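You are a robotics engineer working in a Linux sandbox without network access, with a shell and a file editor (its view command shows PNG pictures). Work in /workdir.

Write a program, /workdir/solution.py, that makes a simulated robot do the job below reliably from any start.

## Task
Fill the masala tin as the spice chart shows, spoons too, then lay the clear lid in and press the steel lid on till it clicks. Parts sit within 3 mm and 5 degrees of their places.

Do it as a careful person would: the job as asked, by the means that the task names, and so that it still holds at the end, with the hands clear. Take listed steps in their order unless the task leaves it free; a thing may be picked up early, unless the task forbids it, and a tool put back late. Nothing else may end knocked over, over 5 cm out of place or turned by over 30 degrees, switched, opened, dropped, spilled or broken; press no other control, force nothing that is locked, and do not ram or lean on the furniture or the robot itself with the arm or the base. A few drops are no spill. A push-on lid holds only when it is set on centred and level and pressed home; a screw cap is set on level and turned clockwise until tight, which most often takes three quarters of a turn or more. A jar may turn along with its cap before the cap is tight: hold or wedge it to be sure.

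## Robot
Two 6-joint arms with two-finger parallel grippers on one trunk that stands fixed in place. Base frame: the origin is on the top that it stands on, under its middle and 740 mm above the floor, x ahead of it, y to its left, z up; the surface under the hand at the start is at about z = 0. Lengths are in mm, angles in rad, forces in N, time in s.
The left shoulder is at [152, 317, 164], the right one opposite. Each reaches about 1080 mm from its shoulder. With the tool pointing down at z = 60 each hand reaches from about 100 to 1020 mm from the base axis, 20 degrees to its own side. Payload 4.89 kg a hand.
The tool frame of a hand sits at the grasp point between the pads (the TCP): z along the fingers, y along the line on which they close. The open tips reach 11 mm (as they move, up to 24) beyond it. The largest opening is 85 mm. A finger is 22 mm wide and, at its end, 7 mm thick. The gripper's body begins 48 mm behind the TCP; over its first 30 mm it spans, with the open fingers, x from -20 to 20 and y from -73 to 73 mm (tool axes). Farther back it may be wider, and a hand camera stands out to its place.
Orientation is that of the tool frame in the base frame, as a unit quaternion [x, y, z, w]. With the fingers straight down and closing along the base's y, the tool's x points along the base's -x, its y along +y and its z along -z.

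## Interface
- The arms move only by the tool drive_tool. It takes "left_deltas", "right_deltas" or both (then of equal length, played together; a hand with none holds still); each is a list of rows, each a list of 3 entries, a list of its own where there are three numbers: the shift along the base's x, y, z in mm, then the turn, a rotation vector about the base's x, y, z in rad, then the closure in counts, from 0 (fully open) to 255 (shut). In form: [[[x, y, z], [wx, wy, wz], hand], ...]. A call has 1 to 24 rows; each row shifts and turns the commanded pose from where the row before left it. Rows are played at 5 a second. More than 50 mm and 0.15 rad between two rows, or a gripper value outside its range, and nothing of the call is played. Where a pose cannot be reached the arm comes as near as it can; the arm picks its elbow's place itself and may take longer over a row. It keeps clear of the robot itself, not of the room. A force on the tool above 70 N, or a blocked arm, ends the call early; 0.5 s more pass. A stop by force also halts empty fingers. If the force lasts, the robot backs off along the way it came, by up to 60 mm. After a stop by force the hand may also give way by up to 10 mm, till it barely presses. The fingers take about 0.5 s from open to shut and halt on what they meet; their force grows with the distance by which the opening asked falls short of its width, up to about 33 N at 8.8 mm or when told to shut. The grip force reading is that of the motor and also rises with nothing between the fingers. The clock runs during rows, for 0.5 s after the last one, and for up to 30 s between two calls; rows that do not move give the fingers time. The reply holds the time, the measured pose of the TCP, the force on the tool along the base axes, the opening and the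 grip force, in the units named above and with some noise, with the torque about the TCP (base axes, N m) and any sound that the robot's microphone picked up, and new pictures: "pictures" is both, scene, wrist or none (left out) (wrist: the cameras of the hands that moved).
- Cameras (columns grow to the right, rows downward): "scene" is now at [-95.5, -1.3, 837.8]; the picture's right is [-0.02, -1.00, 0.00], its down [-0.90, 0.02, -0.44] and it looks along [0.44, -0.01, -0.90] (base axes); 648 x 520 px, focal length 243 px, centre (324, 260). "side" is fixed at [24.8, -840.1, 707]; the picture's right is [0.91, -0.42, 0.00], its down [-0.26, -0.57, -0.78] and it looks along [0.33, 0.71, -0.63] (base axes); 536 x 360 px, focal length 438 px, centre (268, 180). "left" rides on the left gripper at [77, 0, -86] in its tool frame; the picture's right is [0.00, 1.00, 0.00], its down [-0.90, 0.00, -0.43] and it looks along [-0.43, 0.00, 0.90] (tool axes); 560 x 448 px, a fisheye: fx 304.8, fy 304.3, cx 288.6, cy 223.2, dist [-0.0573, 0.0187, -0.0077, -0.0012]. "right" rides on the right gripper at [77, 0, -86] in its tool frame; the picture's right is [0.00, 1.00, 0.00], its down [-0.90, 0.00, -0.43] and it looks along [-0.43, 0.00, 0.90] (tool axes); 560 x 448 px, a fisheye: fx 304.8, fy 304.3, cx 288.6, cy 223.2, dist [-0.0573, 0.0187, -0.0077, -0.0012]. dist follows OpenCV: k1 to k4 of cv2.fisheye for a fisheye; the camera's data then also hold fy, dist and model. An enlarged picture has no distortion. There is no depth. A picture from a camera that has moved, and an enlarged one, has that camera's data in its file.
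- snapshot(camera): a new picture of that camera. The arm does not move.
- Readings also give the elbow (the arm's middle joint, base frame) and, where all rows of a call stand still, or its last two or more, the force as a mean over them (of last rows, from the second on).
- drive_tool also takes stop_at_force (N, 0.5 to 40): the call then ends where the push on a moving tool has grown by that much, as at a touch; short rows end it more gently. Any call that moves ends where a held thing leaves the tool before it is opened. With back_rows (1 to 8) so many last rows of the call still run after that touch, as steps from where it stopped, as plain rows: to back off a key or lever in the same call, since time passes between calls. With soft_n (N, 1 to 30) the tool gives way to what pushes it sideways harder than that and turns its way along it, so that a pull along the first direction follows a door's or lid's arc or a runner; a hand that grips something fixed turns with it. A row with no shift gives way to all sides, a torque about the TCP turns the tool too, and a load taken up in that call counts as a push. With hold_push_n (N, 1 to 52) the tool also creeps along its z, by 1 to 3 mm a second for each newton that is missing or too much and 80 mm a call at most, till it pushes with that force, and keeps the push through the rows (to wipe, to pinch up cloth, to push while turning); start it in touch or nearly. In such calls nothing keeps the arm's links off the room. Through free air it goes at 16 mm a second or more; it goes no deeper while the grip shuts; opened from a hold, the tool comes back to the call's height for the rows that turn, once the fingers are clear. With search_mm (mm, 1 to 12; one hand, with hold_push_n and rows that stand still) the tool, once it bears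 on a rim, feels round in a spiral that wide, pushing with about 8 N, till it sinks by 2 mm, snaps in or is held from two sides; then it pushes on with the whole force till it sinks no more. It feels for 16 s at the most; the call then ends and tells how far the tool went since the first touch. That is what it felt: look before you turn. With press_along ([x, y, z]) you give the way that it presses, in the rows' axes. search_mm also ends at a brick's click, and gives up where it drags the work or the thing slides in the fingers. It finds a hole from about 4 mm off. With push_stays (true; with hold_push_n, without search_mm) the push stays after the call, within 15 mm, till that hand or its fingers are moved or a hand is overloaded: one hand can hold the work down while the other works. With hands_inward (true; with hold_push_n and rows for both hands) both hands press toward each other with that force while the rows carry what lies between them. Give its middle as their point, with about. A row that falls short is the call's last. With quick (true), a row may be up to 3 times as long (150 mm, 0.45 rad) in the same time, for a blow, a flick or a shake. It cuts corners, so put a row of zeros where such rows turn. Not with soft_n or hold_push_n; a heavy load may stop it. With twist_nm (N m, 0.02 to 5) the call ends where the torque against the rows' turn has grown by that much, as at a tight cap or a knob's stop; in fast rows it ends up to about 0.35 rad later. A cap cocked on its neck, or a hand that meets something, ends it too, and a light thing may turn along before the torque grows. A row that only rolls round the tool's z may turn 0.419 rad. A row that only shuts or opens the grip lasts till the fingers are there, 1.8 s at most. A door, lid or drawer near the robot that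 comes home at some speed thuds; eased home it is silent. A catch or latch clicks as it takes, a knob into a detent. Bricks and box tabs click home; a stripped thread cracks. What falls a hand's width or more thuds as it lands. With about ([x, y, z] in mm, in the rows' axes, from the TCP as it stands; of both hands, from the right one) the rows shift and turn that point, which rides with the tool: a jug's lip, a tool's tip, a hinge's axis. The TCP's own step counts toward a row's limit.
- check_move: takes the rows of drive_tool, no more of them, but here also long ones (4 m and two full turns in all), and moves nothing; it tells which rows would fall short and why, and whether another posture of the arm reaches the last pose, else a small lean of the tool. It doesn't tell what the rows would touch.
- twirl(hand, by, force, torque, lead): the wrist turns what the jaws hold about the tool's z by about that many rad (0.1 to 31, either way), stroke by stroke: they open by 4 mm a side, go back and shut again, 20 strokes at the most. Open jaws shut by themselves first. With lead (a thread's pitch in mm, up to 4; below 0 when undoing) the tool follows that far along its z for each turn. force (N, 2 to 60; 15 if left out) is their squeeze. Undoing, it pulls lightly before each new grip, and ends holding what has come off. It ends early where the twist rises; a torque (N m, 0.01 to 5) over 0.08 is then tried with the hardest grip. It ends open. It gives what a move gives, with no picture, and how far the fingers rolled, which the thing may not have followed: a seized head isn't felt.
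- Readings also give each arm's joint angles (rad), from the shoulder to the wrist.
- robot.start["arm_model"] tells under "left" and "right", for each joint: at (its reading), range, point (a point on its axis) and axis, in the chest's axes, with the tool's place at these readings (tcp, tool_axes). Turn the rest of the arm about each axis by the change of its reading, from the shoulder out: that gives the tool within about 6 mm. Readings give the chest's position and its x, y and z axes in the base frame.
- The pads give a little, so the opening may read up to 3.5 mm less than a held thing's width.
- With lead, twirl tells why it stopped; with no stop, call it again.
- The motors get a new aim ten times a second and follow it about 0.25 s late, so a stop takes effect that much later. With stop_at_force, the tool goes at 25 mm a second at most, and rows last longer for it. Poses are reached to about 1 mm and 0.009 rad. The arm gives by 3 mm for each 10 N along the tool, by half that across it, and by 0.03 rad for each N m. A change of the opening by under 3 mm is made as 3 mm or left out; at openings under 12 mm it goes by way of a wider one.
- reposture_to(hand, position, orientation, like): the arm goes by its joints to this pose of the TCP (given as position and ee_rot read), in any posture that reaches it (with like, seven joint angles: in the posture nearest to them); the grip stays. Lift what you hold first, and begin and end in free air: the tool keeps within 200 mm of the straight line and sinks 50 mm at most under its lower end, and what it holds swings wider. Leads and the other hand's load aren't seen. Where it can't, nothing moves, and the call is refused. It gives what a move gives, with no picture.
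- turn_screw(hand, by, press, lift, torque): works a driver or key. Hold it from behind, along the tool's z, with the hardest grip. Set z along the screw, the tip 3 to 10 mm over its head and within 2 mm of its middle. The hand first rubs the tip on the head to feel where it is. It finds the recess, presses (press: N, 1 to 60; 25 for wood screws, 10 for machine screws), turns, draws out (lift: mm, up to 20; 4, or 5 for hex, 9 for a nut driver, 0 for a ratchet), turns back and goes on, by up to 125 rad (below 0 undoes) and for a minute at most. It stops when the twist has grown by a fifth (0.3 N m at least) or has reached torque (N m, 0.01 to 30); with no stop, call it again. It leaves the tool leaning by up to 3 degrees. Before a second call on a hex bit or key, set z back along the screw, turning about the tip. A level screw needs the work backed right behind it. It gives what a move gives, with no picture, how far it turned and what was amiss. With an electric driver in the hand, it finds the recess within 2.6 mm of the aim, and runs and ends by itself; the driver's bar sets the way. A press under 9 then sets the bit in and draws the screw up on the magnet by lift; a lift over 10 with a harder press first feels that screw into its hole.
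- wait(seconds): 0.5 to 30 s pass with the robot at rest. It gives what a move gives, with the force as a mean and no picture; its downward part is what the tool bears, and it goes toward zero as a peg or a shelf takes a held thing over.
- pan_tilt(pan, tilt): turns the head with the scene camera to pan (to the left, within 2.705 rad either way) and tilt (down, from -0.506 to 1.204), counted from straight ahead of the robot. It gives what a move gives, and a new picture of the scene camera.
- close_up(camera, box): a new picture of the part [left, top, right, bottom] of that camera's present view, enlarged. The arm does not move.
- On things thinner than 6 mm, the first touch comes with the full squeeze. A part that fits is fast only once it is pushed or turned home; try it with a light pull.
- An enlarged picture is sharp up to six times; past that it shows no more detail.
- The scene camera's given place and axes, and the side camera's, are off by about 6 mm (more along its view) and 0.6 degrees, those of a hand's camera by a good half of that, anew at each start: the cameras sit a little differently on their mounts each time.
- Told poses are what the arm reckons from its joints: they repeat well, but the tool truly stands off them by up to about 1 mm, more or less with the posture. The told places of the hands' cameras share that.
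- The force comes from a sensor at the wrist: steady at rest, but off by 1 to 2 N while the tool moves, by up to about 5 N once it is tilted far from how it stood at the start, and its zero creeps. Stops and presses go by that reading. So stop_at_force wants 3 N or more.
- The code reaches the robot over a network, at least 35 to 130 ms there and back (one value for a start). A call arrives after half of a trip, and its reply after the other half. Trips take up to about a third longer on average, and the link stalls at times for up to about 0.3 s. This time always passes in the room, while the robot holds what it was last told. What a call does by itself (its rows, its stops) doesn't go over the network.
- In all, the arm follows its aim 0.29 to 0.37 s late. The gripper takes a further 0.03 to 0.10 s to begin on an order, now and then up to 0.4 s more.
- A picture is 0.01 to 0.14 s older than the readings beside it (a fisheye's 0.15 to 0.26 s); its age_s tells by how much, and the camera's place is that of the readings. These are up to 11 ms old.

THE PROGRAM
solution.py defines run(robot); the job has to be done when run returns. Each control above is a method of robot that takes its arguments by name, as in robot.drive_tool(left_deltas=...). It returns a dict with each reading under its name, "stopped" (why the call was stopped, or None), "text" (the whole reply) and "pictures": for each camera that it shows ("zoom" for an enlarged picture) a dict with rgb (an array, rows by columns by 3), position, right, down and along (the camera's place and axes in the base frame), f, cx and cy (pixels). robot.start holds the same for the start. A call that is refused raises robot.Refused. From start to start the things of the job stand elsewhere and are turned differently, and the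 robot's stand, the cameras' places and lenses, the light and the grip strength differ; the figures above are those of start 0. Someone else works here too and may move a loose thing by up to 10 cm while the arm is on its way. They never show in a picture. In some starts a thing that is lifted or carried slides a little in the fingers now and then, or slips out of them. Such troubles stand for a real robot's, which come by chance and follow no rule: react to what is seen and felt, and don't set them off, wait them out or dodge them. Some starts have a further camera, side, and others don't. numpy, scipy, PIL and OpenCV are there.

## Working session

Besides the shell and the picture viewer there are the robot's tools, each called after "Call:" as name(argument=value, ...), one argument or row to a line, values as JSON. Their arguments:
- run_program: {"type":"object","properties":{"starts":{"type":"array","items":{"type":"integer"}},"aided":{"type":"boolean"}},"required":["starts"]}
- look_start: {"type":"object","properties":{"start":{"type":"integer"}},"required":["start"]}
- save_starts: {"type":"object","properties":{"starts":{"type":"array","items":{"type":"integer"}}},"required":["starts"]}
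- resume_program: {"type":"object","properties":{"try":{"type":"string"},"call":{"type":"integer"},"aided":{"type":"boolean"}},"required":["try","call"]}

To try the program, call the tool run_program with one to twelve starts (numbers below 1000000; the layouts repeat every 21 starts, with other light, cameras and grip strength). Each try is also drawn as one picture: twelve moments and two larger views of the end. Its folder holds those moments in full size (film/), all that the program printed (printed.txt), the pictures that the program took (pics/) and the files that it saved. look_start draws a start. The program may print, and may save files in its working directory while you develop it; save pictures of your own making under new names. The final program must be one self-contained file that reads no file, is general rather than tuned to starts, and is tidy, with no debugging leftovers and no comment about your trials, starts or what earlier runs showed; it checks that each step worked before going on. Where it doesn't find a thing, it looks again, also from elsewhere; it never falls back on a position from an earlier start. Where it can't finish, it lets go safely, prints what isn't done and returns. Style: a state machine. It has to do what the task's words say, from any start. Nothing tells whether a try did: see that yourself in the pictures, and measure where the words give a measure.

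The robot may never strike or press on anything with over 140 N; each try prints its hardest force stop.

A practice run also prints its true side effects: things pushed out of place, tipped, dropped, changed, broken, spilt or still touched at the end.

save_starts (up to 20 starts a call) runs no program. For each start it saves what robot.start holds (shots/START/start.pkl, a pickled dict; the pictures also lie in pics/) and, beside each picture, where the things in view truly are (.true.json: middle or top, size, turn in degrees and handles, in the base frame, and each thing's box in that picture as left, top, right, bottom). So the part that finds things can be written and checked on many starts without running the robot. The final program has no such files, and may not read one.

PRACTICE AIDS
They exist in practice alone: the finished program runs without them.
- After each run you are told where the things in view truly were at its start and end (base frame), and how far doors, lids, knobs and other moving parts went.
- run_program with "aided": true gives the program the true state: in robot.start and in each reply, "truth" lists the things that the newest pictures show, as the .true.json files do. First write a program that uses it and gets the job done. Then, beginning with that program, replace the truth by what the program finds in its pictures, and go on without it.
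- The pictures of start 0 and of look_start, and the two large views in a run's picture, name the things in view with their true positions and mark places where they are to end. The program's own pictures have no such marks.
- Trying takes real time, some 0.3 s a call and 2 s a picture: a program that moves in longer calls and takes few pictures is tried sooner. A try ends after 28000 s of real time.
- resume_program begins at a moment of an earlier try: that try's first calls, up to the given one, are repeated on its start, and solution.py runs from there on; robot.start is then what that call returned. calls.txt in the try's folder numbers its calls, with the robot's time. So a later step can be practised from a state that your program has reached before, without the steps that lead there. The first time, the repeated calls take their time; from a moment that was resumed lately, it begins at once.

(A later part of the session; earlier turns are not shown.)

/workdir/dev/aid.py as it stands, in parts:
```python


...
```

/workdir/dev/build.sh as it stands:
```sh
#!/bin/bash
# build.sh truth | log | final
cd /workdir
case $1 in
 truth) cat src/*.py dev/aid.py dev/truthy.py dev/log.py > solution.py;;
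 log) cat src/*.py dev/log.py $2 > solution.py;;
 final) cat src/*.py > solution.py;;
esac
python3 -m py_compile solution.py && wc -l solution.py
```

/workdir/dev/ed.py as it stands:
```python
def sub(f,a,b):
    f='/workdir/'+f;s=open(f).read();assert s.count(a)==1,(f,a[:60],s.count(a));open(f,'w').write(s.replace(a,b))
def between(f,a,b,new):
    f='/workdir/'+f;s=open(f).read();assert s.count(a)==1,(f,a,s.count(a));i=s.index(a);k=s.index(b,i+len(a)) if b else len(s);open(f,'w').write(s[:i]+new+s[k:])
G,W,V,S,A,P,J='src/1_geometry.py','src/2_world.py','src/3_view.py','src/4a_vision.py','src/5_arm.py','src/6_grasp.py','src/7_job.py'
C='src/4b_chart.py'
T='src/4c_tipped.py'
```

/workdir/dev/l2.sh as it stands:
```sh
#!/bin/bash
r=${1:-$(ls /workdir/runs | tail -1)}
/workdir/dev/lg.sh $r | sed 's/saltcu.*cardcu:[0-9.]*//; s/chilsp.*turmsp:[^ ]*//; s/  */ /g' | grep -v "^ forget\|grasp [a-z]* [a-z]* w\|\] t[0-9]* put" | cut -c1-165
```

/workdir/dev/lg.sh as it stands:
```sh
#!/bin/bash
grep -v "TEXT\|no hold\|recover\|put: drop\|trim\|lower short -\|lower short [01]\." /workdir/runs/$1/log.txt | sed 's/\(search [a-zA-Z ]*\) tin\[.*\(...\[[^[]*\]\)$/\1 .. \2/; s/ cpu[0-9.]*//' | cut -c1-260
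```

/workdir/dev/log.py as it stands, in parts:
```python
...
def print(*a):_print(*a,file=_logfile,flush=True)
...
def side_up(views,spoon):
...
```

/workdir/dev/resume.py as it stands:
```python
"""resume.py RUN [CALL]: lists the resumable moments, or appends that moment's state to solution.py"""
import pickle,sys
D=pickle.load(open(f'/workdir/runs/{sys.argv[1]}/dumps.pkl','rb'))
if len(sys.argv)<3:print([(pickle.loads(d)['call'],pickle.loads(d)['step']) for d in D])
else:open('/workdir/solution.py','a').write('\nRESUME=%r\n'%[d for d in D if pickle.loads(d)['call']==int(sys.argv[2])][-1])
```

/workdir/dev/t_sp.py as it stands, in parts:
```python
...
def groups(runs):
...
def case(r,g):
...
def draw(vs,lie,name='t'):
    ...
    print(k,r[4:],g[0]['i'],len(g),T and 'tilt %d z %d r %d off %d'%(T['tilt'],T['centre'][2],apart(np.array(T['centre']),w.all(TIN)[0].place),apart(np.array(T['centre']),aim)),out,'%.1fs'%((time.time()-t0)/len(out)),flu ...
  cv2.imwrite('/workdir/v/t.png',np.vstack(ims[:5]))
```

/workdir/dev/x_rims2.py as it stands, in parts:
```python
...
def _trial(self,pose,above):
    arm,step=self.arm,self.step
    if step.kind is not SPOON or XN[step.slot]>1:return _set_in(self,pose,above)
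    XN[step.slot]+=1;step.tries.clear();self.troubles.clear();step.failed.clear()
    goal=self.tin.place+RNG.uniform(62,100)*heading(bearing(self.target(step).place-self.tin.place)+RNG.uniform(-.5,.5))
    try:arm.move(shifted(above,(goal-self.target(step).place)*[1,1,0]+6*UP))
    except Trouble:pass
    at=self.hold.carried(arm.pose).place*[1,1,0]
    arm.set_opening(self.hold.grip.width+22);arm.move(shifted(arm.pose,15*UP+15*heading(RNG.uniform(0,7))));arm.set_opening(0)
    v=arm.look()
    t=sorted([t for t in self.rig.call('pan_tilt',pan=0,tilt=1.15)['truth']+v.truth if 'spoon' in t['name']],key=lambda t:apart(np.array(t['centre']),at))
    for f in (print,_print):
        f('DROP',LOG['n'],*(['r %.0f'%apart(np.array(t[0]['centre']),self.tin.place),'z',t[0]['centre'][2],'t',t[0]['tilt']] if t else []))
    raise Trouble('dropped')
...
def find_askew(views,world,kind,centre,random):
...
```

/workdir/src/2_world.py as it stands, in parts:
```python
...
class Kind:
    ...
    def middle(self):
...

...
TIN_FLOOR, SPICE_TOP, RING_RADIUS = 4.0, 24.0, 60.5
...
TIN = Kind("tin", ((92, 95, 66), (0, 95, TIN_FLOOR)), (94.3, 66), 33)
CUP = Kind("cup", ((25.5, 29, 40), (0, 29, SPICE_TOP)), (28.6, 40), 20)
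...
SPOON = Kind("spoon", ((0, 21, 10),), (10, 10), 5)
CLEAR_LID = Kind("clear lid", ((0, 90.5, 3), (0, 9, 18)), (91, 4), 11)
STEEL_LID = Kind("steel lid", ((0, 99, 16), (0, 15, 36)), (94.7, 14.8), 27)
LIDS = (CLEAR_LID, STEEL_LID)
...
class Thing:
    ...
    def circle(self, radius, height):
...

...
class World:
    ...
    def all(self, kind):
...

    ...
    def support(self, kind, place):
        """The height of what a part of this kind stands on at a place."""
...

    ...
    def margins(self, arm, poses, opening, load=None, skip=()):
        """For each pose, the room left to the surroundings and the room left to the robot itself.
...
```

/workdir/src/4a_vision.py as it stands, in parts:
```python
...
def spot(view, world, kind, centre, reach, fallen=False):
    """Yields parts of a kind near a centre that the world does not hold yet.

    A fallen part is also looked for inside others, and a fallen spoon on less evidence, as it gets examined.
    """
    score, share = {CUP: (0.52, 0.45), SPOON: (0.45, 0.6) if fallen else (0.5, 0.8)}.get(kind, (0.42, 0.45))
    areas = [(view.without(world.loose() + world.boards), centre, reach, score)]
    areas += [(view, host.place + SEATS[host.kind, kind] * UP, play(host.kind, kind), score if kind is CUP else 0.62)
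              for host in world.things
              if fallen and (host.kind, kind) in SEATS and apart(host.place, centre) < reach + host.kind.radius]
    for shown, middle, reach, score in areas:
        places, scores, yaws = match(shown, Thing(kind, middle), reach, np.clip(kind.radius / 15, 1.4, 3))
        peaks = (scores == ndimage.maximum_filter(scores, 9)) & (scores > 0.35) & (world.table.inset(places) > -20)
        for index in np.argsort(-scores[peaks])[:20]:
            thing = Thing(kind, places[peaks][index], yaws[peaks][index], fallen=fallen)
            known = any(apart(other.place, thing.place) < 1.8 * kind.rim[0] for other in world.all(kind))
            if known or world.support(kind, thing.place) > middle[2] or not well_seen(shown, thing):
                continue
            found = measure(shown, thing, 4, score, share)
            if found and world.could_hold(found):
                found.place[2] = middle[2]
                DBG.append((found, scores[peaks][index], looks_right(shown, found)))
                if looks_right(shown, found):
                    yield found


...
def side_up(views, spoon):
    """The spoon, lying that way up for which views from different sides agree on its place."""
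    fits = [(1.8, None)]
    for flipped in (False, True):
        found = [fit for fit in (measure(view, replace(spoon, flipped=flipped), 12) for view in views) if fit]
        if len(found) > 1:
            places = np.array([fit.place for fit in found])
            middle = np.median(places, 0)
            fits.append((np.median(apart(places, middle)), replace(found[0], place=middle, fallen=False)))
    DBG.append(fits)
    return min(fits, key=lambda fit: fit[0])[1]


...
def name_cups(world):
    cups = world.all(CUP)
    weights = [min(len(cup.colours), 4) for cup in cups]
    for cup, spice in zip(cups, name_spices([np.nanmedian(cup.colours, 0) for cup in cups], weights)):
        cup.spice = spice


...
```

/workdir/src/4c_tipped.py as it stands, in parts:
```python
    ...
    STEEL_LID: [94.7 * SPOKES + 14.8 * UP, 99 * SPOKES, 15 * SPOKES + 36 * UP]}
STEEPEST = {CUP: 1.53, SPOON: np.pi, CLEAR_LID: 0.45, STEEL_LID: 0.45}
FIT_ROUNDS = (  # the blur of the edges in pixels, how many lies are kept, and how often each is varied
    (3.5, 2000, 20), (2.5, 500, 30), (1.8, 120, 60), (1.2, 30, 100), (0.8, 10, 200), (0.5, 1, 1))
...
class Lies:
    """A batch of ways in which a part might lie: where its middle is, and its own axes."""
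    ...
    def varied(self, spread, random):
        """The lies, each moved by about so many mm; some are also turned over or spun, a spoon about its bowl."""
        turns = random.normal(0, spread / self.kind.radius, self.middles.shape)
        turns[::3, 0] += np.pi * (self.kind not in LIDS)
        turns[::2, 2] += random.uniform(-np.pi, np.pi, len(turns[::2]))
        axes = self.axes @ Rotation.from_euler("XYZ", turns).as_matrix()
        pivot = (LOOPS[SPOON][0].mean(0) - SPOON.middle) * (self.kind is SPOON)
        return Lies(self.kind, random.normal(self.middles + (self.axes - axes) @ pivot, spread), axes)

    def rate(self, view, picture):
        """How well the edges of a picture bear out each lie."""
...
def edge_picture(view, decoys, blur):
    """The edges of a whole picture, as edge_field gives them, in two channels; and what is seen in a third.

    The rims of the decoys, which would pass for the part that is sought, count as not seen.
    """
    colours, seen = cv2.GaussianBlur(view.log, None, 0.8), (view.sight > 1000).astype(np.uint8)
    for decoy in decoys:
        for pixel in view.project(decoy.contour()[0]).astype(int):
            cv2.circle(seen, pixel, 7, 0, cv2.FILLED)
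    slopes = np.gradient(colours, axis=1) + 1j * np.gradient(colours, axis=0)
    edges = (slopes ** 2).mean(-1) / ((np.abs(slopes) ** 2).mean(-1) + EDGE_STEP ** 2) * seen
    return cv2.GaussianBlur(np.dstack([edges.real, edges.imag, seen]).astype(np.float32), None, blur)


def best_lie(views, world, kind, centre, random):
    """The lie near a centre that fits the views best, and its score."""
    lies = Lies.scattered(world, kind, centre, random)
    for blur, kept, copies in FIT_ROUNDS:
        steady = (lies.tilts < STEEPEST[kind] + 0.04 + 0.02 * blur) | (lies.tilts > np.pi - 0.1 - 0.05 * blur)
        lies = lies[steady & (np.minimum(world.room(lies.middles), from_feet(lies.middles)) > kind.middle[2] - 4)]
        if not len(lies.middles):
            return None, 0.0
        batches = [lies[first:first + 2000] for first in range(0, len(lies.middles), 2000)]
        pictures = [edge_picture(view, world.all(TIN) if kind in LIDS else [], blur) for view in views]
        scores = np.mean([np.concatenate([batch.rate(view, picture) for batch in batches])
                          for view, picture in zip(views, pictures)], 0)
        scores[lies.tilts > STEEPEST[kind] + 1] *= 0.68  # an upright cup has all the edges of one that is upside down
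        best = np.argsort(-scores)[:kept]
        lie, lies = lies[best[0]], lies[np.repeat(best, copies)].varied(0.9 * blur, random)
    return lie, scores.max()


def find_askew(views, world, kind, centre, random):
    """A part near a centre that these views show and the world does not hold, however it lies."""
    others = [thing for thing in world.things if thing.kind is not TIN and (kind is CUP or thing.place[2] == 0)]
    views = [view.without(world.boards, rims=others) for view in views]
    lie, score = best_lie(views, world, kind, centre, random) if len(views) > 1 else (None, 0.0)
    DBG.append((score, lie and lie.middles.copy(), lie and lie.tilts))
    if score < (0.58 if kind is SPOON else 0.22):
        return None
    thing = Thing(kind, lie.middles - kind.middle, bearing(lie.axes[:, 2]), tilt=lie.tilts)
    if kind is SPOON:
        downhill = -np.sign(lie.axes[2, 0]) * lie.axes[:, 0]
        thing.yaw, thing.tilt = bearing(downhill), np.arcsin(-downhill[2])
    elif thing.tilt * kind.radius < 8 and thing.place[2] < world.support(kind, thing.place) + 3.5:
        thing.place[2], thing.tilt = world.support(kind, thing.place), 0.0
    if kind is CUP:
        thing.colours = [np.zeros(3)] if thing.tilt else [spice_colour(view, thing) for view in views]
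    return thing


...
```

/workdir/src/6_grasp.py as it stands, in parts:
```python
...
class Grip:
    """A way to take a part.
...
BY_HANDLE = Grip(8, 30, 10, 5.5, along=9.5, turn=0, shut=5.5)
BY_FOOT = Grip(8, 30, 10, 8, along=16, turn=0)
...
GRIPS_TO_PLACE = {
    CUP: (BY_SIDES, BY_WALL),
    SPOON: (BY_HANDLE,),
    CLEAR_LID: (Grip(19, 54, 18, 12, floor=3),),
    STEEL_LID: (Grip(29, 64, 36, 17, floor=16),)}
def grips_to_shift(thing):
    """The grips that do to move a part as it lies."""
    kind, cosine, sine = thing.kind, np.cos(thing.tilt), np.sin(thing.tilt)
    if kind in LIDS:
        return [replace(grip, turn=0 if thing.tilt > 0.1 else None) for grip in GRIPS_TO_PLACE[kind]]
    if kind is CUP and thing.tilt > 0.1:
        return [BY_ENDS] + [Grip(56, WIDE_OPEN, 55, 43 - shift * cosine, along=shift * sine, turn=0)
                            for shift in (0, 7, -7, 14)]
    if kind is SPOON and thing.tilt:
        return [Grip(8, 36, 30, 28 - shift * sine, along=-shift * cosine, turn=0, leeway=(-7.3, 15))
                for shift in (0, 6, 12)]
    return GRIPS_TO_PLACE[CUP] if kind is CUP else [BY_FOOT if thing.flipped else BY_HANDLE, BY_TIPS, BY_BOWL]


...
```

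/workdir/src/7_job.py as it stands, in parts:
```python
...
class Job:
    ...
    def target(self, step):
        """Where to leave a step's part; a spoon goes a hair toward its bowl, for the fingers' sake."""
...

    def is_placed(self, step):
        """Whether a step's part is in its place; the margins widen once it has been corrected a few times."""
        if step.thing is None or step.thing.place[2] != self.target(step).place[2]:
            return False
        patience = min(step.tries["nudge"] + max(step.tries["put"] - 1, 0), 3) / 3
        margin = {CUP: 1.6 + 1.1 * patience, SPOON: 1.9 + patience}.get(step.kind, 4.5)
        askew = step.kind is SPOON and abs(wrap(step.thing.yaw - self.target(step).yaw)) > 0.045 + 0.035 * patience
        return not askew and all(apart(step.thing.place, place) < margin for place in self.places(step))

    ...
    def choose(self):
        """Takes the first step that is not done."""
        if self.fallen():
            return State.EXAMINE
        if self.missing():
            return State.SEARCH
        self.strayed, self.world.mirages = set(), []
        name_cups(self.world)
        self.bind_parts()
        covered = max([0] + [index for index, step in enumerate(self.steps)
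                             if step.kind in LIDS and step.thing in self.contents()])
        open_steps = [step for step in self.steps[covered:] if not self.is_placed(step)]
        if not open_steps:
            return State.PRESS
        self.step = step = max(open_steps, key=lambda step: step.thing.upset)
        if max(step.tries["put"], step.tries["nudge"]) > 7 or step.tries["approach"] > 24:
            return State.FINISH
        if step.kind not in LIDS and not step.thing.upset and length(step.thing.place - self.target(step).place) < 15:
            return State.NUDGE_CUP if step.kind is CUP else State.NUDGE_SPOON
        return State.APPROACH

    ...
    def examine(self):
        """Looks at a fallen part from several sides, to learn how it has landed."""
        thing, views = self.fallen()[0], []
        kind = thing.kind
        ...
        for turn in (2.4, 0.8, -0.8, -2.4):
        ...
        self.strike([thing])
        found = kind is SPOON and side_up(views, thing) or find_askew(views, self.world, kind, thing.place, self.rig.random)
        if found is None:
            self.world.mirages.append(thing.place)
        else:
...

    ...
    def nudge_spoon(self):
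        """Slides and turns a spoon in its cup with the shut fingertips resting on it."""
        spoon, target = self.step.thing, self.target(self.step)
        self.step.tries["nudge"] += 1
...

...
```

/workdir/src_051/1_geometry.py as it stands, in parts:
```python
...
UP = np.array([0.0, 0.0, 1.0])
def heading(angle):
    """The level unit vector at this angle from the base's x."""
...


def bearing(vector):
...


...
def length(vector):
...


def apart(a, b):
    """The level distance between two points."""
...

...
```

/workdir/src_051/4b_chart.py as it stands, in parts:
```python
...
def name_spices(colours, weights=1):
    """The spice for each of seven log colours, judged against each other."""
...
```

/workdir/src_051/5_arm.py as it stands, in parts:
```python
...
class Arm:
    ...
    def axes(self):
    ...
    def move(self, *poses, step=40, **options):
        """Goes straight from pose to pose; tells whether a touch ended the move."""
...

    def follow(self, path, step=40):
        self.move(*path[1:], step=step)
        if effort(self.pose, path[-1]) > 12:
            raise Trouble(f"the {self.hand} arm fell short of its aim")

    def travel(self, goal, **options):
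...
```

```bash
cd /workdir/dev; for s in 60 61 64; do echo == $s; ./l2.sh 055_start$s | awk '/DROP (271|505|289)/{f=1} f' | grep -v "^ side\|search" | sed 's/views \[\([0-9]*\)[^]]*\]/v\1/; s/chilli spoon//; s/turmeric spoon//' | cut -c1-125 | head -34; done
```

```text
== 60
DROP 271 r 60 z 44.0 t 83
 askew spoon [374.2 146.5 20. ] v69 score 0.44 [377.9 196.4 59.4]
MISSED 69
 askew spoon [374.2 146.5 20. ] v69 score 0.60 [343.5 183.6 42.5]
[276] t429 examine  spoon [343.5 183.6 37.5] yaw -54 tilt 33 False mir 0 true [([361.0, 175.0, 24.0], 0), ([344.0, 183.0, 44.
[289] t452 approach  left [337.5 191.7 70. -53.8 0. ] w8 a-10 o20 direct False s3
 lower short 4.7 above [-0.2 -0.4] xy err [ 0.2 -0.1] F [ 0. -0.1 1.1]
[298] t466 set_aside  
[303] t481 examine  spoon [378.9 294.4 0. ] yaw 86 tilt 33 False mir 0 true [([381.0, 294.0, 8.0], 88)]
[316] t493 approach  right [378.9 294.4 26. 85.9 0. ] w8 a0 o36 direct False s27
[322] t496 approach  right [375.3 295.2 26. 105. 0. ] w8 a0 o36 direct False s27
 askew spoon [375.3 295.2 20. ] v82 score 0.47 [380.1 294. 7.4]
MISSED 82
 askew spoon [375.3 295.2 20. ] v82 score 0.45 [380.6 293.4 9.9]
[330] t519 examine  coriander cup [339.5 70.8 4. ] yaw 110 tilt 0 False mir 1 true [([340.0, 72.0, 24.0], 0)]
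 askew spoon [320.1 128. 20. ] v87 score 0.46 [350.3 153.2 31.3]
[346] t559 examine  coriander cup [339.5 70.8 4. ] yaw 110 tilt 0 False mir 2 true [([340.0, 72.0, 24.0], 0)]
 askew spoon [179.8 458.6 20. ] v112 score 0.10 [138.5 417.2 32.9]
[429] t688 examine  coriander cup [339.5 70.8 4. ] yaw 110 tilt 0 False mir 3 true [([340.0, 72.0, 24.0], 0)]
 askew spoon [754.2 549.2 20. ] v130 score 0.11 [677.8 558.3 29. ]
[484] t773 examine  coriander cup [339.5 70.8 4. ] yaw 110 tilt 0 False mir 4 true [([340.0, 72.0, 24.0], 0)]
Not found: spoon
Not done: the tin is not filled and closed.
[628] t952 finish  
== 61
DROP 505 r 84 z 49.0 t 58
 askew spoon [218.1 92.4 20. ] v125 score 0.40 [271.3 50.2 47.7]
MISSED 125
 askew spoon [218.1 92.4 20. ] v125 score 0.46 [237.6 118.1 47.9]
[510] t735 examine  spoon [381.1 106.7 28. ] yaw 263 tilt 0 False mir 1 true [([382.0, 105.0, 24.0], 0), ([382.0, 105.0, 33.0
 askew spoon [320.8 115. 20. ] v130 score 0.36 [350.8 104.2 36. ]
[525] t772 examine  spoon [381.1 106.7 28. ] yaw 263 tilt 0 False mir 2 true [([382.0, 105.0, 24.0], 0), ([382.0, 105.0, 33.0
 askew spoon [ 66.8 134.7 20. ] v154 score -0.01 [16.6 55.7 31.8]
[604] t887 examine  spoon [381.1 106.7 28. ] yaw 263 tilt 0 False mir 3 true [([382.0, 105.0, 24.0], 0), ([382.0, 105.0, 33.0
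[642] t928 examine  spoon [16.1 91.1 20. ] yaw 0 tilt 0 False mir 3 true []
examine: the right arm fell short of its aim
[645] t936 inspect  chilsp:1.2/-0.4deg
 askew spoon [16.1 91.1 20. ] v167 score 0.04 [50.8 33.6 6.4]
[651] t959 examine  spoon [381.3 104.5 28. ] yaw 262 tilt 0 False mir 4 true [([382.0, 105.0, 24.0], 0), ([382.0, 105.0, 33.0
 askew spoon [608.8 525.3 20. ] v180 score 0.44 [598.6 469.6 7.4]
[696] t1019 examine  spoon [381.3 104.5 28. ] yaw 262 tilt 0 False mir 5 true [([382.0, 105.0, 24.0], 0), ([382.0, 105.0, 33.
[810] t1180 examine  spoon [263. 89.5 28. ] yaw 378 tilt 0 False mir 5 true []
[823] t1186 nudge_cup turmeric cup 
[828] t1197 inspect turmeric cup 
[837] t1208 nudge_cup turmeric cup 
[845] t1216 inspect turmeric cup 
[853] t1230 nudge_cup chilli cup 
[862] t1241 inspect chilli cup 
 locate spoon [260.9 88.4 28. ] -> None view 227
[871] t1254 approach  right [249.1 76.4 55.7 78. -38. ] w20 a-11 o66 direct False s-21
[877] t1262 inspect  
[885] t1279 approach  left [ 263.3 90.2 55.7 -156.1 38. ] w8 a10 o12.0 direct False s-10
grasp: the fingers met something on the way to the spoon
[895] t1296 inspect  
[903] t1309 nudge_cup mustard cup 
[912] t1317 inspect mustard cup 
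[920] t1327 approach  left [266.1 89.9 52.2 -67. 0. ] w42 a0 o46.0 direct False s2
approach: stopped in row 19 (left hand): the force on the tool passed its limit at 123 N (the readings are from after the sto
[924] t1336 inspect  
== 64
DROP 289 r 38 z 46.0 t 41
 askew spoon [348.3 174.7 20. ] v72 score 0.43 [310.9 180.6 37.4]
MISSED 72
 askew spoon [348.3 174.7 20. ] v72 score 0.48 [278.4 127.3 39.7]
[294] t452 examine  steel lid [ 89.1 -208.6 0. ] yaw -0 tilt 0 False mir 1 true [([90.0, -210.0, 18.0], 0)]
 askew spoon [275.4 185.5 20. ] v77 score 0.42 [233.3 223. 38. ]
MISSED 77
 askew spoon [275.4 185.5 20. ] v77 score 0.66 [289.2 149.1 45.4]
[310] t490 examine  spoon [289.2 149.1 40.4] yaw -96 tilt 38 False mir 1 true [([301.0, 131.0, 24.0], 0), ([289.0, 150.0, 46.
[323] t514 approach  right [290.2 158.6 73.8 84.1 0. ] w8 a-10 o36 direct False s14
 lower short 3.8 above [0.4 0.2] xy err [0.4 0.1] F [ 1.4 -1.9 4. ]
[333] t529 set_aside  
[338] t547 examine  spoon [382.7 49.1 0. ] yaw -142 tilt 38 False mir 0 true [([382.0, 49.0, 5.0], 0)]
[351] t554 approach  right [390. 54.5 33.3 39.9 0. ] w8 a-10 o36 direct False s27
grasp: the fingers did not close on the spoon
[365] t583 examine  spoon [382.9 48.8 0. ] yaw 219 tilt 0 False mir 0 true [([383.0, 49.0, 5.0], 0)]
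[377] t591 approach  left [375.4 42.9 28.5 38.6 0. ] w8 a10 o30 direct True s25
[381] t594 inspect  
[384] t598 approach  left [374.9 42.2 28.5 39.1 0. ] w8 a10 o30 direct True s24
DROP 404 r 79 z 23.0 t 88
 askew spoon [365.9 124.4 20. ] v101 score 0.37 [348. 147.1 36.6]
MISSED 101
 askew spoon [365.9 124.4 20. ] v101 score 0.42 [347.7 146.7 37.6]
[409] t646 examine  steel lid [ 89.1 -208.6 0. ] yaw -0 tilt 0 False mir 1 true [([90.0, -210.0, 18.0], 0)]
 askew spoon [275.3 185.9 20. ] v106 score 0.38 [238.7 192.9 39.2]
[425] t685 examine  steel lid [ 89.1 -208.6 0. ] yaw -0 tilt 0 False mir 2 true [([90.0, -210.0, 18.0], 0)]
[562] t872 examine  spoon [217.8 160.1 28. ] yaw 26 tilt 0 False mir 2 true []
[574] t872 approach  left [226.3 164.3 56.5 26.4 0. ] w8 a10 o30 direct True s14
[575] t882 inspect  chilsp:119.3/121.7deg
[582] t888 approach  left [227. 164.5 56.5 29.7 0. ] w8 a10 o30 direct True s14
grasp: the fingers did not close on the spoon
[593] t915 inspect  chilsp:118.5/120.0deg
[603] t927 nudge_cup salt cup 
[611] t935 inspect salt cup chilsp:120.6/125.3deg
```

```bash
cd /workdir/dev; grep -n "^ *92[0-4]" ../runs/055_start61/calls.txt | cut -c1-260; grep "force on the tool" ../runs/055_start64/log.txt -B1 | cut -c1-200; cat > /tmp/a.py <<'EOF'
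import sys;sys.path.insert(0,'/workdir/dev')
from t_sp import *
G=groups(['054_start43'])[:2]+groups(['055_start%d'%s for s in (59,60,61,62,64,65)])
pickle.dump(G,open('sp.pkl','wb'));ims=[];TR={}
for k,(r,g) in enumerate(G):
    w,vs,aim,T=case(r,g)
    if not T or T['centre'][2]<6:continue
    def sc(cls,world,kind,centre,random):
        n=60000;return Lies(kind,np.array(T['centre'])+random.normal(0,1,(n,3)),Rotation.from_euler('ZYZ',np.column_stack([random.uniform(0,7,n),np.radians(T['tilt'])+random.normal(0,.03,n),random.uniform(0,7,n)])).as_matrix())
    L=sc(0,w,SPOON,aim,np.random.default_rng(0))[:30000];S=np.mean([L.rate(v,edge_picture(v,[],.8)) for v in vs],0);lie=TR[k]=L[S.argmax()]
    print(k,r[4:],g[0]['i'],T['tilt'],T['centre'][2],'off %.0f'%apart(np.array(T['centre']),aim),'%.2f'%S.max(),flush=True)
    im=cv2.resize(draw(vs,lie),None,fx=.66,fy=.66,interpolation=cv2.INTER_AREA);cv2.putText(im,str(k),(5,20),0,.7,(0,255,255),2);ims.append(im)
pickle.dump({k:(l.middles,l.axes) for k,l in TR.items()},open('sptrue.pkl','wb'))
ims=ims[:12]
if len(ims)%2:ims.append(ims[0]*0)
cv2.imwrite('/workdir/v/t.png',np.vstack([np.hstack(ims[k:k+2]) for k in range(0,len(ims),2)]))
EOF
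python3 /tmp/a.py
```

```text
920:920 1317.0 s snapshot
921:921 1321.8 s check_move
922:922 1322.8 s drive_tool
923:923 1327.3 s drive_tool
924:924 1329.1 s drive_tool
[654] t997 cpu3.8 approach chilli spoon left [215.8 159.3  52.2 -61.8   0. ] w42 a0 o46.0 direct False s2
approach: stopped in row 18 (left hand): the force on the tool passed its limit at 82 N (the readings are from after the stop); the commanded pose is now the measured one
0 start43 7 0 71.0 off 0 0.90
6 start59 115 26 40.0 off 5 0.88
7 start60 69 83 44.0 off 47 0.53
8 start60 75 88 8.0 off 4 0.40
9 start60 82 88 8.0 off 6 0.34
18 start61 125 58 49.0 off 32 0.38
19 start61 130 58 49.0 off 84 0.69
23 start61 214 58 49.0 off 40 0.61
25 start62 84 130 45.0 off 90 0.13
26 start62 89 130 45.0 off 18 0.19
30 start64 72 41 46.0 off 64 0.44
31 start64 77 41 46.0 off 38 0.54
34 start64 101 88 23.0 off 31 0.09
35 start64 106 88 23.0 off 79 0.17
36 start64 151 88 23.0 off 120 0.06
37 start65 86 20 39.0 off 39 0.95
38 start65 92 19 39.0 off 2 0.73
39 start65 98 19 39.0 off 2 0.83
40 start65 104 19 39.0 off 1 0.75
41 start65 110 19 39.0 off 0 0.85
```

View /workdir/v/t.png

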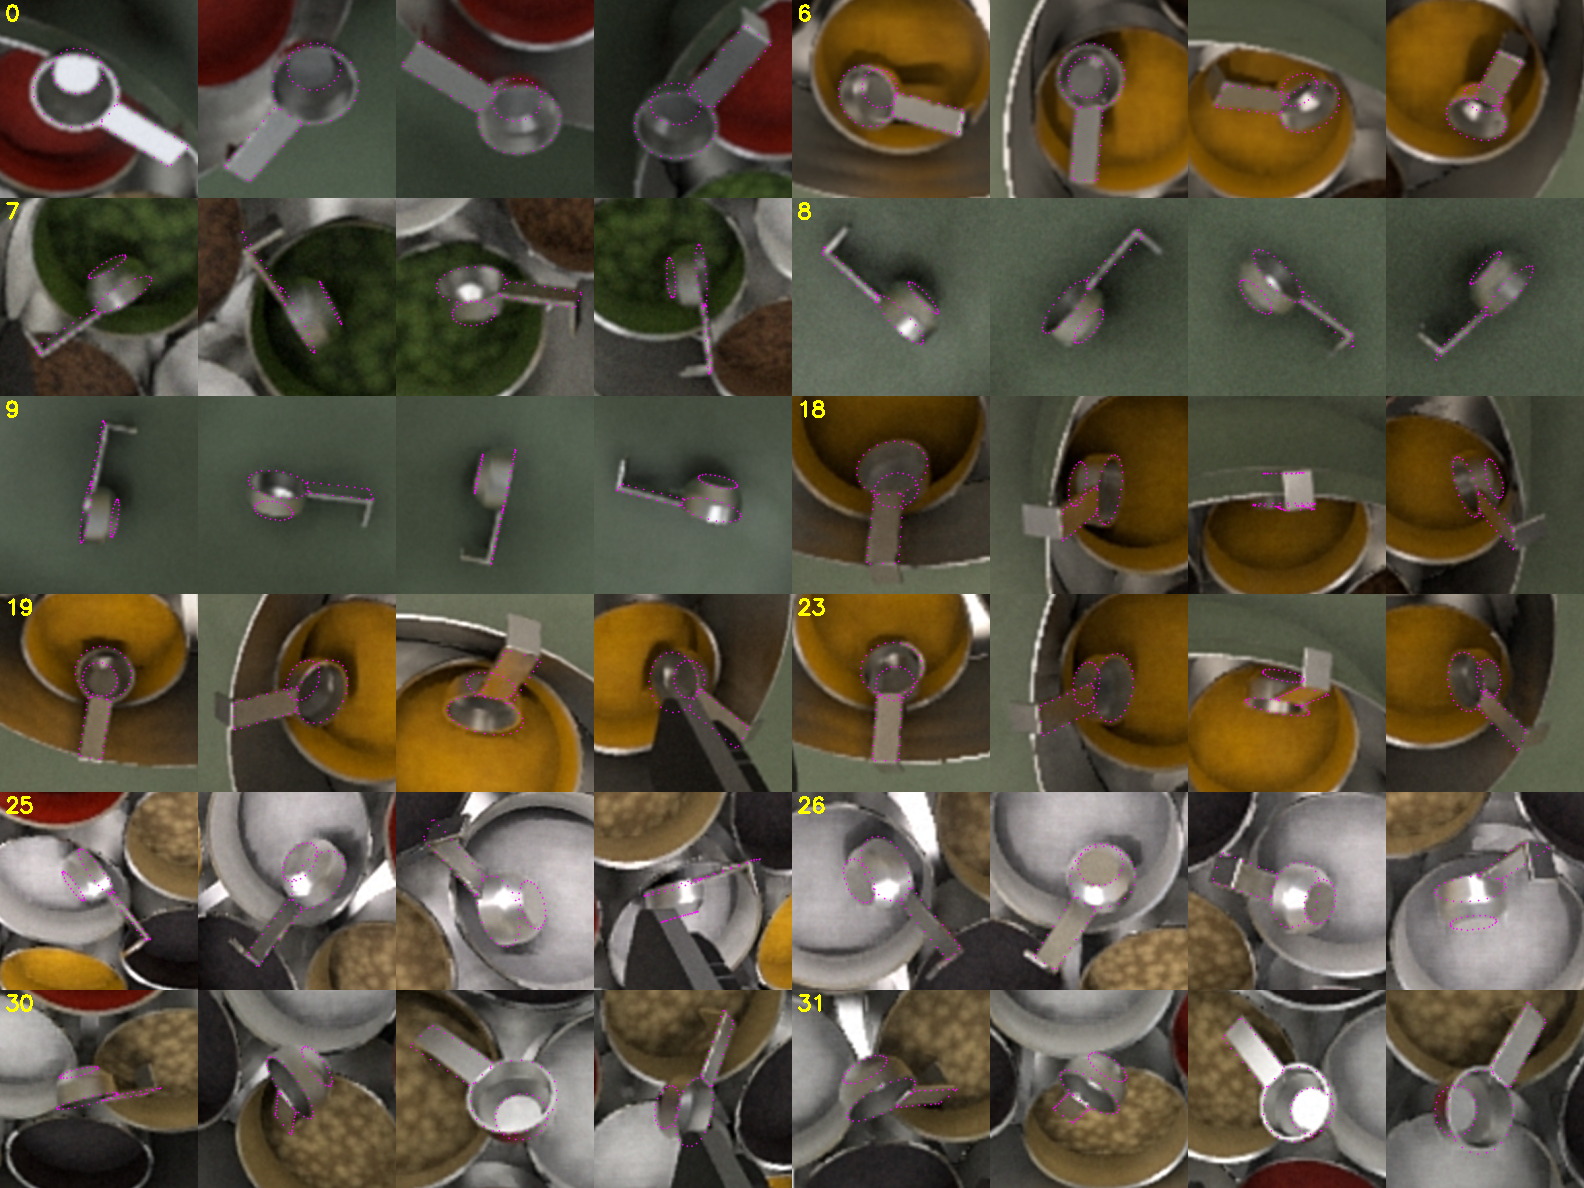

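```bash
cd /workdir/dev; python3 - <<'EOF'
from ed import *
sub(T,"STEEPEST = {CUP: 1.53, SPOON: np.pi,","STEEPEST = {CUP: 1.53, SPOON: 1.1,")
sub(T,"some are also turned over or spun, a spoon about its bowl.","some cups are also turned over, and some spoons spun about their bowl.")
sub(T,"turns[::3, 0] += np.pi * (self.kind not in LIDS)","turns[::3, 0] += np.pi * (self.kind is CUP)")
sub(T,"0.58 if kind is SPOON","0.55 if kind is SPOON")
sub(S,"if known or world.support(kind, thing.place) > middle[2] or","if known or world.support(kind, thing.place) != middle[2] or")
sub(S,"replace(found[0], place=middle, fallen=False)","replace(found[0], place=middle, fallen=False, tilt=0.0)")
sub(A,'''    def follow(self, path, step=40):
        self.move(*path[1:], step=step)
''','''    def follow(self, path, step=40):
        """Goes along a path; slowly if that ends in a tight spot, as the arm cuts corners at speed."""
        room, _ = self.rig.world.margins(self, path[-1], self.opening)
        self.move(*path[1:], step=step if room.min() > 9 else 10)
''')
sub(P,'''        return [Grip(8, 36, 30, 28 - shift * sine, along=-shift * cosine, turn=0, leeway=(-7.3, 15))
                for shift in (0, 6, 12)]''','''        return [Grip(8, 36, 30, 25.5 - shift * sine, along=-shift * cosine, turn=0, leeway=(-3.5, 15))
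                for shift in (15, 19, 23)]''')
EOF
python3 t_sp.py 4 0 1 6 7 18 19 23 25 26 30 31 34 35 37 38 39 2 3 4 5
```

```text
0 start43 7 4 tilt 0 z 71 r 90 off 0 ['0.59 e1 t10', '0.96 e1 t3', '0.45 e63 t65 -', '0.96 e1 t1'] 7.8s
1 start43 14 4 None ['0.38 -'] 8.0s
2 start59 69 4 tilt 0 z 5 r 201 off 0 ['0.99 e2 t6', '0.99 e1 t7', '1.00 e1 t2', '1.00 e2 t6'] 7.0s
3 start59 85 4 tilt 180 z 5 r 156 off 3 ['0.69 e7 t12', '0.69 e9 t12', '0.70 e8 t11', '0.70 e7 t11'] 8.4s
4 start59 91 4 tilt 180 z 5 r 172 off 1 ['0.70 e9 t15', '0.69 e9 t14', '0.70 e9 t12', '0.71 e9 t15'] 8.8s
5 start59 100 4 tilt 0 z 5 r 157 off 0 ['1.12 e1 t5', '1.13 e2 t1', '1.13 e2 t5', '1.13 e2 t1'] 9.8s
6 start59 115 4 tilt 26 z 40 r 71 off 4 ['1.03 e1 t23', '0.98 e2 t25', '1.04 e1 t22', '1.00 e1 t21'] 8.4s
7 start60 69 4 tilt 83 z 44 r 59 off 47 ['0.37 e27 t54 -', '0.40 e27 t52 -', '0.39 e29 t52 -', '0.40 e27 t53 -'] 7.3s
18 start61 125 4 tilt 58 z 49 r 83 off 31 ['0.38 e43 t57 -', '0.37 e43 t60 -', '0.36 e43 t59 -', '0.38 e45 t54 -'] 8.9s
19 start61 130 4 tilt 58 z 49 r 83 off 83 ['0.34 e55 t60 -', '0.60 e143 t34', '0.57 e143 t27', '0.34 e54 t60 -'] 8.0s
23 start61 214 4 tilt 58 z 49 r 84 off 39 ['0.44 e71 t57 -', '0.45 e81 t55 -', '0.45 e87 t54 -', '0.45 e71 t58 -'] 7.8s
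25 start62 84 4 tilt 130 z 45 r 18 off 90 ['0.41 e61 t50 -', '0.42 e43 t66 -', '0.40 e45 t63 -', '0.40 e42 t65 -'] 7.6s
26 start62 89 4 tilt 130 z 45 r 18 off 18 ['0.35 e70 t50 -', '0.40 e74 t50 -', '0.43 e81 t51 -', '0.34 e76 t58 -'] 7.2s
30 start64 72 4 tilt 41 z 46 r 38 off 64 ['0.37 e43 t55 -', '0.39 e45 t56 -', '0.38 e44 t57 -', '0.38 e43 t56 -'] 7.2s
31 start64 77 4 tilt 41 z 46 r 38 off 38 ['0.58 e1 t42', '0.39 e87 t54 -', '0.62 e0 t42', '0.41 e89 t54 -'] 7.5s
34 start64 101 4 tilt 88 z 23 r 79 off 31 ['0.43 e21 t58 -', '0.42 e21 t58 -', '0.42 e21 t60 -', '0.44 e21 t59 -'] 7.7s
35 start64 106 4 tilt 88 z 23 r 79 off 79 ['0.37 e140 t54 -', '0.36 e140 t54 -', '0.36 e139 t54 -', '0.39 e101 t58 -'] 7.9s
37 start65 86 4 tilt 20 z 39 r 60 off 38 ['1.01 e1 t15', '1.02 e1 t15', '1.03 e2 t17', '0.99 e2 t18'] 8.1s
Still running in the background as job /tmp/bash_jobs.1000/c22bde6c3468 (pid 9730).
```

```bash
cd /workdir/dev; sleep 45; python3 - <<'EOF'
from ed import *
sub(T,"pictures = [edge_picture(view, world.all(TIN) if kind in LIDS else [], blur) for view in views]","pictures = [edge_picture(view, world.all(DECOYS.get(kind)), blur) for view in views]")
sub(T,"cv2.circle(seen, pixel, 7, 0, cv2.FILLED)","cv2.circle(seen, pixel, 7 if decoy.kind is TIN else 4, 0, cv2.FILLED)")
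sub(T,"FIT_ROUNDS = (","DECOYS = {SPOON: CUP, CLEAR_LID: TIN, STEEL_LID: TIN}\nFIT_ROUNDS = (")
sub(T,"if thing.kind is not TIN and (kind is CUP or thing.place[2] == 0)]","\n              if thing.kind is not TIN and (kind in (CUP, thing.kind) or thing.place[2] == 0)]")
sub(T,"in world.things \n","in world.things\n")
EOF
(python3 t_sp.py 3 0 6 7 18 23 26 > /tmp/o1 &  python3 t_sp.py 3 31 34 37 38 40 1 > /tmp/o2; wait); cat /tmp/o1 /tmp/o2
```

```text
0 start43 7 4 tilt 0 z 71 r 90 off 0 ['0.89 e1 t3', '0.92 e1 t6', '0.91 e1 t1'] 8.2s
6 start59 115 4 tilt 26 z 40 r 71 off 4 ['1.01 e2 t23', '0.99 e2 t24', '0.99 e2 t24'] 8.0s
7 start60 69 4 tilt 83 z 44 r 59 off 47 ['0.32 e21 t51 -', '0.32 e90 t56 -', '0.32 e87 t55 -'] 8.0s
18 start61 125 4 tilt 58 z 49 r 83 off 31 ['0.33 e77 t66 -', '0.43 e2 t59 -', '0.35 e69 t66 -'] 8.8s
23 start61 214 4 tilt 58 z 49 r 84 off 39 ['0.72 e2 t57', '0.54 e2 t60 -', '0.68 e2 t57'] 8.0s
26 start62 89 4 tilt 130 z 45 r 18 off 18 ['0.23 e69 t37 -', '0.16 e67 t46 -', '0.24 e76 t38 -'] 7.5s
1 start43 14 4 None ['0.36 -'] 8.4s
31 start64 77 4 tilt 41 z 46 r 38 off 38 ['0.55 e1 t43', '0.56 e1 t43', '0.56 e1 t41'] 7.8s
34 start64 101 4 tilt 88 z 23 r 79 off 31 ['0.35 e21 t60 -', '0.34 e20 t60 -', '0.34 e19 t57 -'] 8.5s
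37 start65 86 4 tilt 20 z 39 r 60 off 38 ['0.89 e1 t16', '0.89 e1 t18', '0.88 e1 t18'] 8.3s
38 start65 92 4 tilt 19 z 39 r 60 off 1 ['0.82 e2 t19', '0.84 e3 t18', '0.85 e2 t17'] 8.2s
40 start65 104 4 tilt 19 z 39 r 59 off 0 ['0.73 e2 t18', '0.73 e2 t20', '0.73 e3 t17'] 8.0s
```

```bash
cd /workdir/dev; python3 - <<'EOF'
from ed import *
sub(T,"0.55 if kind is SPOON","0.46 if kind is SPOON")
between(T,"    if kind is SPOON:\n        downhill","    if kind is CUP:\n        thing.colours",'''    support = world.support(kind, thing.place)
    if thing.tilt * kind.radius < 8 and thing.place[2] < support + 3.5:
        thing.place[2], thing.tilt = support, 0.0
    elif kind is SPOON:
        downhill = -np.sign(lie.axes[2, 0]) * lie.axes[:, 0]
        thing.yaw, thing.tilt = bearing(downhill), np.arcsin(-downhill[2])
''')
sub(J,'''        found = kind is SPOON and side_up(views, thing) or find_askew(views, self.world, kind, thing.place, self.rig.random)
''','''        found = find_askew(views, self.world, kind, thing.place, self.rig.random)
        if kind is SPOON and not (found and found.tilt):
            found = side_up(views, found or thing)
''')
sub(S,"name_spices([np.nanmedian(cup.colours, 0) for cup in cups], weights)","name_spices(colours, weights)")
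sub(S,"    weights = [min(len(cup.colours), 4) for cup in cups]\n","    colours = np.nan_to_num([np.nanmedian(cup.colours, 0) for cup in cups])\n    weights = [min(len(cup.colours), 4) for cup in cups]\n")
s=open('x_rims2.py').read();open('x_rims3.py','w').write(s[:s.index('_fa2=')].replace('uniform(62,100)','uniform(60,82)').replace('uniform(-.5,.5)','uniform(-.25,.25)'))
EOF
./build.sh log dev/x_rims3.py; python3 resume.py 042_start43 320
```

```text
2361 solution.py
```

Call:
resume_program(
  try="042_start43",
  call=320,
  aided=true,
)

```text
start 43: the program ran to its end; ended at 898 s after 231 calls; force stops 0; side effects: none; picture: runs/056_start43/film.png
truly, at the start (base frame, mm): masala tin middle [276.0, 186.0, 33.0], turned -96.0 degrees; salt cup middle [292.0, -178.0, 20.0], turned 54.0 degrees; turmeric cup middle [109.0, 22.0, 20.0], turned -161.0 degrees; mustard cup middle [420.0, 549.0, 20.0], turned 149.0 degrees; coriander cup middle [445.0, 171.0, 20.0], turned 36.0 degrees; chilli cup middle [214.0, 345.0, 20.0], turned -109.0 degrees; cardamom cup middle [222.0, 0.0, 20.0], turned 123.0 degrees; cumin cup middle [362.0, -2.0, 20.0], turned 158.0 degrees; spice spoon middle [480.0, 447.0, 5.0], turned -5.0 degrees; spice spoon middle [382.0, 412.0, 5.0], turned 160.0 degrees; clear inner lid middle [246.0, 589.0, 9.0], turned 83.0 degrees; masala tin lid middle [90.0, -210.0, 18.0], turned 163.0 degrees; spice chart middle [583.0, -80.0, 133.0], turned -91.0 degrees; masala tin leaflet middle [653.0, 424.0, 133.0], turned -93.0 degrees
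truly, at the end (base frame, mm): masala tin middle [277.0, 186.0, 33.0], turned -96.0 degrees; salt cup middle [277.0, 186.0, 24.0], turned 141.0 degrees; turmeric cup middle [217.0, 191.0, 24.0], turned -164.0 degrees; mustard cup middle [242.0, 136.0, 24.0], turned 165.0 degrees; coriander cup middle [303.0, 131.0, 24.0], turned 2.0 degrees; chilli cup middle [338.0, 180.0, 24.0], turned -164.0 degrees; cardamom cup middle [312.0, 236.0, 24.0], turned 80.0 degrees; cumin cup middle [251.0, 241.0, 24.0], turned -54.0 degrees; spice spoon middle [480.0, 447.0, 5.0], turned -5.0 degrees; spice spoon middle [331.0, 174.0, 33.0], turned -45.0 degrees; clear inner lid middle [246.0, 589.0, 9.0], turned 83.0 degrees; masala tin lid middle [90.0, -210.0, 18.0], turned 163.0 degrees; masala tin leaflet middle [653.0, 424.0, 133.0], turned -93.0 degrees
DROP 378 r 55 z 33.0 t 180
JUDGE salt 0.0 ring [1.1 0.4 0.5 0.4 0.4 0.5] yaw -5.0 spoons [(302.1, 90, 5.0), (9.2, 50, 33.0)] lids [(404.2, 9.0), (437.9, 18.0)] tilts [('spice spoon', 180)]
closed False troubles ['dropped', 'the fingers met something on the way to the spoon', 'the fingers met something on the way to the spoon', 'the fingers met something on the way to the spoon', 'the fingers met something on the way to the spoon'] tries salt cup:ap2pu1nu1 mustard cup:ap2pu2 cardamom cup:ap2pu2 chilli spoon:ap6
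```

```bash
cd /workdir/dev; ./l2.sh 056_start43 | awk '/DROP/{f=1} f' | grep -v "search" | sed 's/views \[\([0-9]*\)[^]]*\]/v\1/; s/chilli spoon//' | cut -c1-125 | head -34; cat patch.py; grep -n "^ *39[5-9]\|^ *40[0-3]" ../runs/056_start43/calls.txt | cut -c1-200 | head -3; ls ../runs/056_start43
```

```text
DROP 378 r 55 z 33.0 t 180
 askew spoon [332.9 175.7 28. ] v16 score 0.82 [329.4 172.8 29.1]
 side [(3.4, False), (0.4, True)]
[383] t566 examine  spoon [329.4 173.8 28. ] yaw 318 tilt 0 True mir 0 true [([337.0, 180.0, 24.0], 0), ([330.0, 174.0, 33.0]
[395] t587 approach  left [341.3 162.3 54. -43.3 0. ] w8 a16 o12.0 direct False s-1
grasp: the fingers met something on the way to the spoon
 askew spoon [331.4 174.2 28. ] v22 score 0.81 [329.4 173.1 29.1]
 side [(3.1, False), (0.4, True)]
[407] t613 examine  spoon [329.7 173.6 28. ] yaw 318 tilt 0 True mir 0 true [([337.0, 180.0, 24.0], 0), ([330.0, 174.0, 33.0]
[419] t650 approach  right [329.7 173.7 52.2 40.1 0. ] w42 a0 o46.0 direct False s2
grasp: the fingers met something on the way to the spoon
 askew spoon [331.1 170.3 28. ] v29 score 0.71 [330.7 174.3 29.4]
 side [(3.2, False), (0.6, True)]
[437] t676 examine  spoon [329.6 173.6 28. ] yaw 318 tilt 0 True mir 0 true [([337.0, 180.0, 24.0], 0), ([330.0, 174.0, 33.0]
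[449] t710 approach  left [329.6 173.8 52.2 41.8 0. ] w42 a0 o46.0 direct False s1
grasp: the fingers met something on the way to the spoon
 askew spoon [328.5 172.2 28. ] v36 score 0.79 [329.9 173.6 29. ]
 side [(3.4, False), (0.4, True)]
[466] t738 examine  spoon [329.9 173.6 28. ] yaw 318 tilt 0 True mir 0 true [([337.0, 180.0, 24.0], 0), ([330.0, 174.0, 33.0]
[479] t762 approach  left [ 329.6 173.2 52.2 -128.9 0. ] w42 a0 o46.0 direct False s1
grasp: the fingers met something on the way to the spoon
 askew spoon [334. 174.9 28. ] v42 score 0.73 [329.8 174.9 29. ]
 side [(2.6, False), (0.5, True)]
[491] t786 examine  spoon [329.9 173.7 28. ] yaw -41 tilt 0 True mir 0 true [([338.0, 180.0, 24.0], 0), ([330.0, 174.0, 33.0]
 locate spoon [329.9 173.7 28. ] -> None view 46
[503] t822 approach  right [342. 163.1 54. 138.7 0. ] w8 a16 o12.0 direct False s-1
[512] t832 inspect  chilsp:9.6/49.3deg
[520] t848 approach  right [330.3 173.8 52.2 231.2 0. ] w42 a0 o46.0 direct False s0
grasp: the fingers met something on the way to the spoon
 askew spoon [334.9 174.1 28. ] v52 score 0.77 [328.4 173.8 29. ]
[534] t881 examine  spoon [328.4 173.8 24. ] yaw -46 tilt 6 False mir 0 true [([338.0, 180.0, 24.0], 0), ([331.0, 174.0, 33.0
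Not done: place the , place the turmeric spoon, place the clear lid, place the steel lid, press the steel lid on
[547] t896 finish  
"""patch.py RUN name idx... : rectified top-down patches round a true thing that is tilted (or the first)"""
from sv import *
run,name=sys.argv[1:3];V=load_views(run);ims=[]
idx=[int(a) for a in sys.argv[3:]] or range(len(V))
for i in idx:
    d=V[i]
    if not d['hand']:continue
    T=[t for t in d['truth'] if name in t['name'] and (len(sys.argv)>3 or t['tilt']>3)]
    if not T:continue
    t=T[0];v=rview(d);c=np.array(t['centre'])
    if not v.sees(c[None])[0] or v.grain(c)>1.3:continue
    col,seen=v.sample(c+grid([-45,-45],[45,45],.45)*(1 if 'spoon' in name else 1.6));im=np.clip(np.exp(col)-8,0,255).astype(np.uint8)[::-1,::-1,::-1].copy()
    cv2.putText(im,f"{i} t{t['tilt']} y{t['yaw']:.0f} g{v.grain(c):.1f}",(2,12),0,.45,(0,255,255));ims.append(im)
    if len(ims)==14:break
while len(ims)%7:ims.append(ims[0]*0)
cv2.imwrite('/workdir/v/t.png',np.vstack([np.hstack(ims[k:k+7]) for k in range(0,len(ims),7)]))
395:395 565.7 s snapshot
396:396 578.6 s check_move
397:397 579.9 s drive_tool
calls.txt
dumps.pkl
film
film.png
log.txt
pics
printed.txt
solution.py
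views.pkl
```

```bash
cd /workdir/dev; python3 - <<'EOF'
from ed import *
sub(T,"if thing.tilt * kind.radius < 8 and thing.place[2] < support + 3.5:","if (kind is SPOON or thing.tilt * kind.radius < 8) and thing.place[2] < support + 3.5:")
sub(P,'''    return GRIPS_TO_PLACE[CUP] if kind is CUP else [BY_FOOT''','''    if kind is SPOON and thing.place[2] > 0:
        return [replace(BY_FOOT, along=12.5) if thing.flipped else BY_HANDLE]
    return GRIPS_TO_PLACE[CUP] if kind is CUP else [BY_FOOT''')
sub(J,'''        if step.kind not in LIDS and not step.thing.upset and length(step.thing.place - self.target(step).place) < 15:
''','''        if self.slide_target(step):
''')
sub(J,'''    def is_placed(self, step):''','''    def slide_target(self, step):
        """Where to slide a step's part, if at all: to its place or, for a spoon, to where the fingers fit round it."""
        thing = step.thing
        if step.kind not in LIDS and not thing.upset and length(thing.place - self.target(step).place) < 15:
            return self.target(step)
        for cup in self.world.all(CUP):
            place = cup.place + SPICE_TOP * UP - 3 * heading(thing.yaw)
            if step.kind is SPOON and not thing.tilt and 2 < length(thing.place - place) < 18:
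                return replace(thing, place=place)
        return None

    def is_placed(self, step):''')
sub(J,"spoon, target = self.step.thing, self.target(self.step)","spoon, target = self.step.thing, self.slide_target(self.step)")
EOF
./build.sh log dev/x_rims3.py; python3 resume.py 056_start43 | tail -22 | head -8
```

```text
2374 solution.py
[(320, 'None'), (324, 'chilli spoon'), (340, 'chilli spoon'), (353, 'chilli spoon'), (358, 'chilli spoon'), (383, 'chilli spoon'), (395, 'chilli spoon'), (407, 'chilli spoon'), (419, 'chilli spoon'), (437, 'chilli spoon'), (449, 'chilli spoon'), (466, 'chilli spoon'), (479, 'chilli spoon'), (491, 'chilli spoon'), (503, 'chilli spoon'), (520, 'chilli spoon'), (534, 'chilli spoon'), (547, 'chilli spoon')]
```

```bash
cd /workdir/dev; ./build.sh log dev/x_rims3.py; python3 resume.py 056_start43 395
```

```text
2374 solution.py
```

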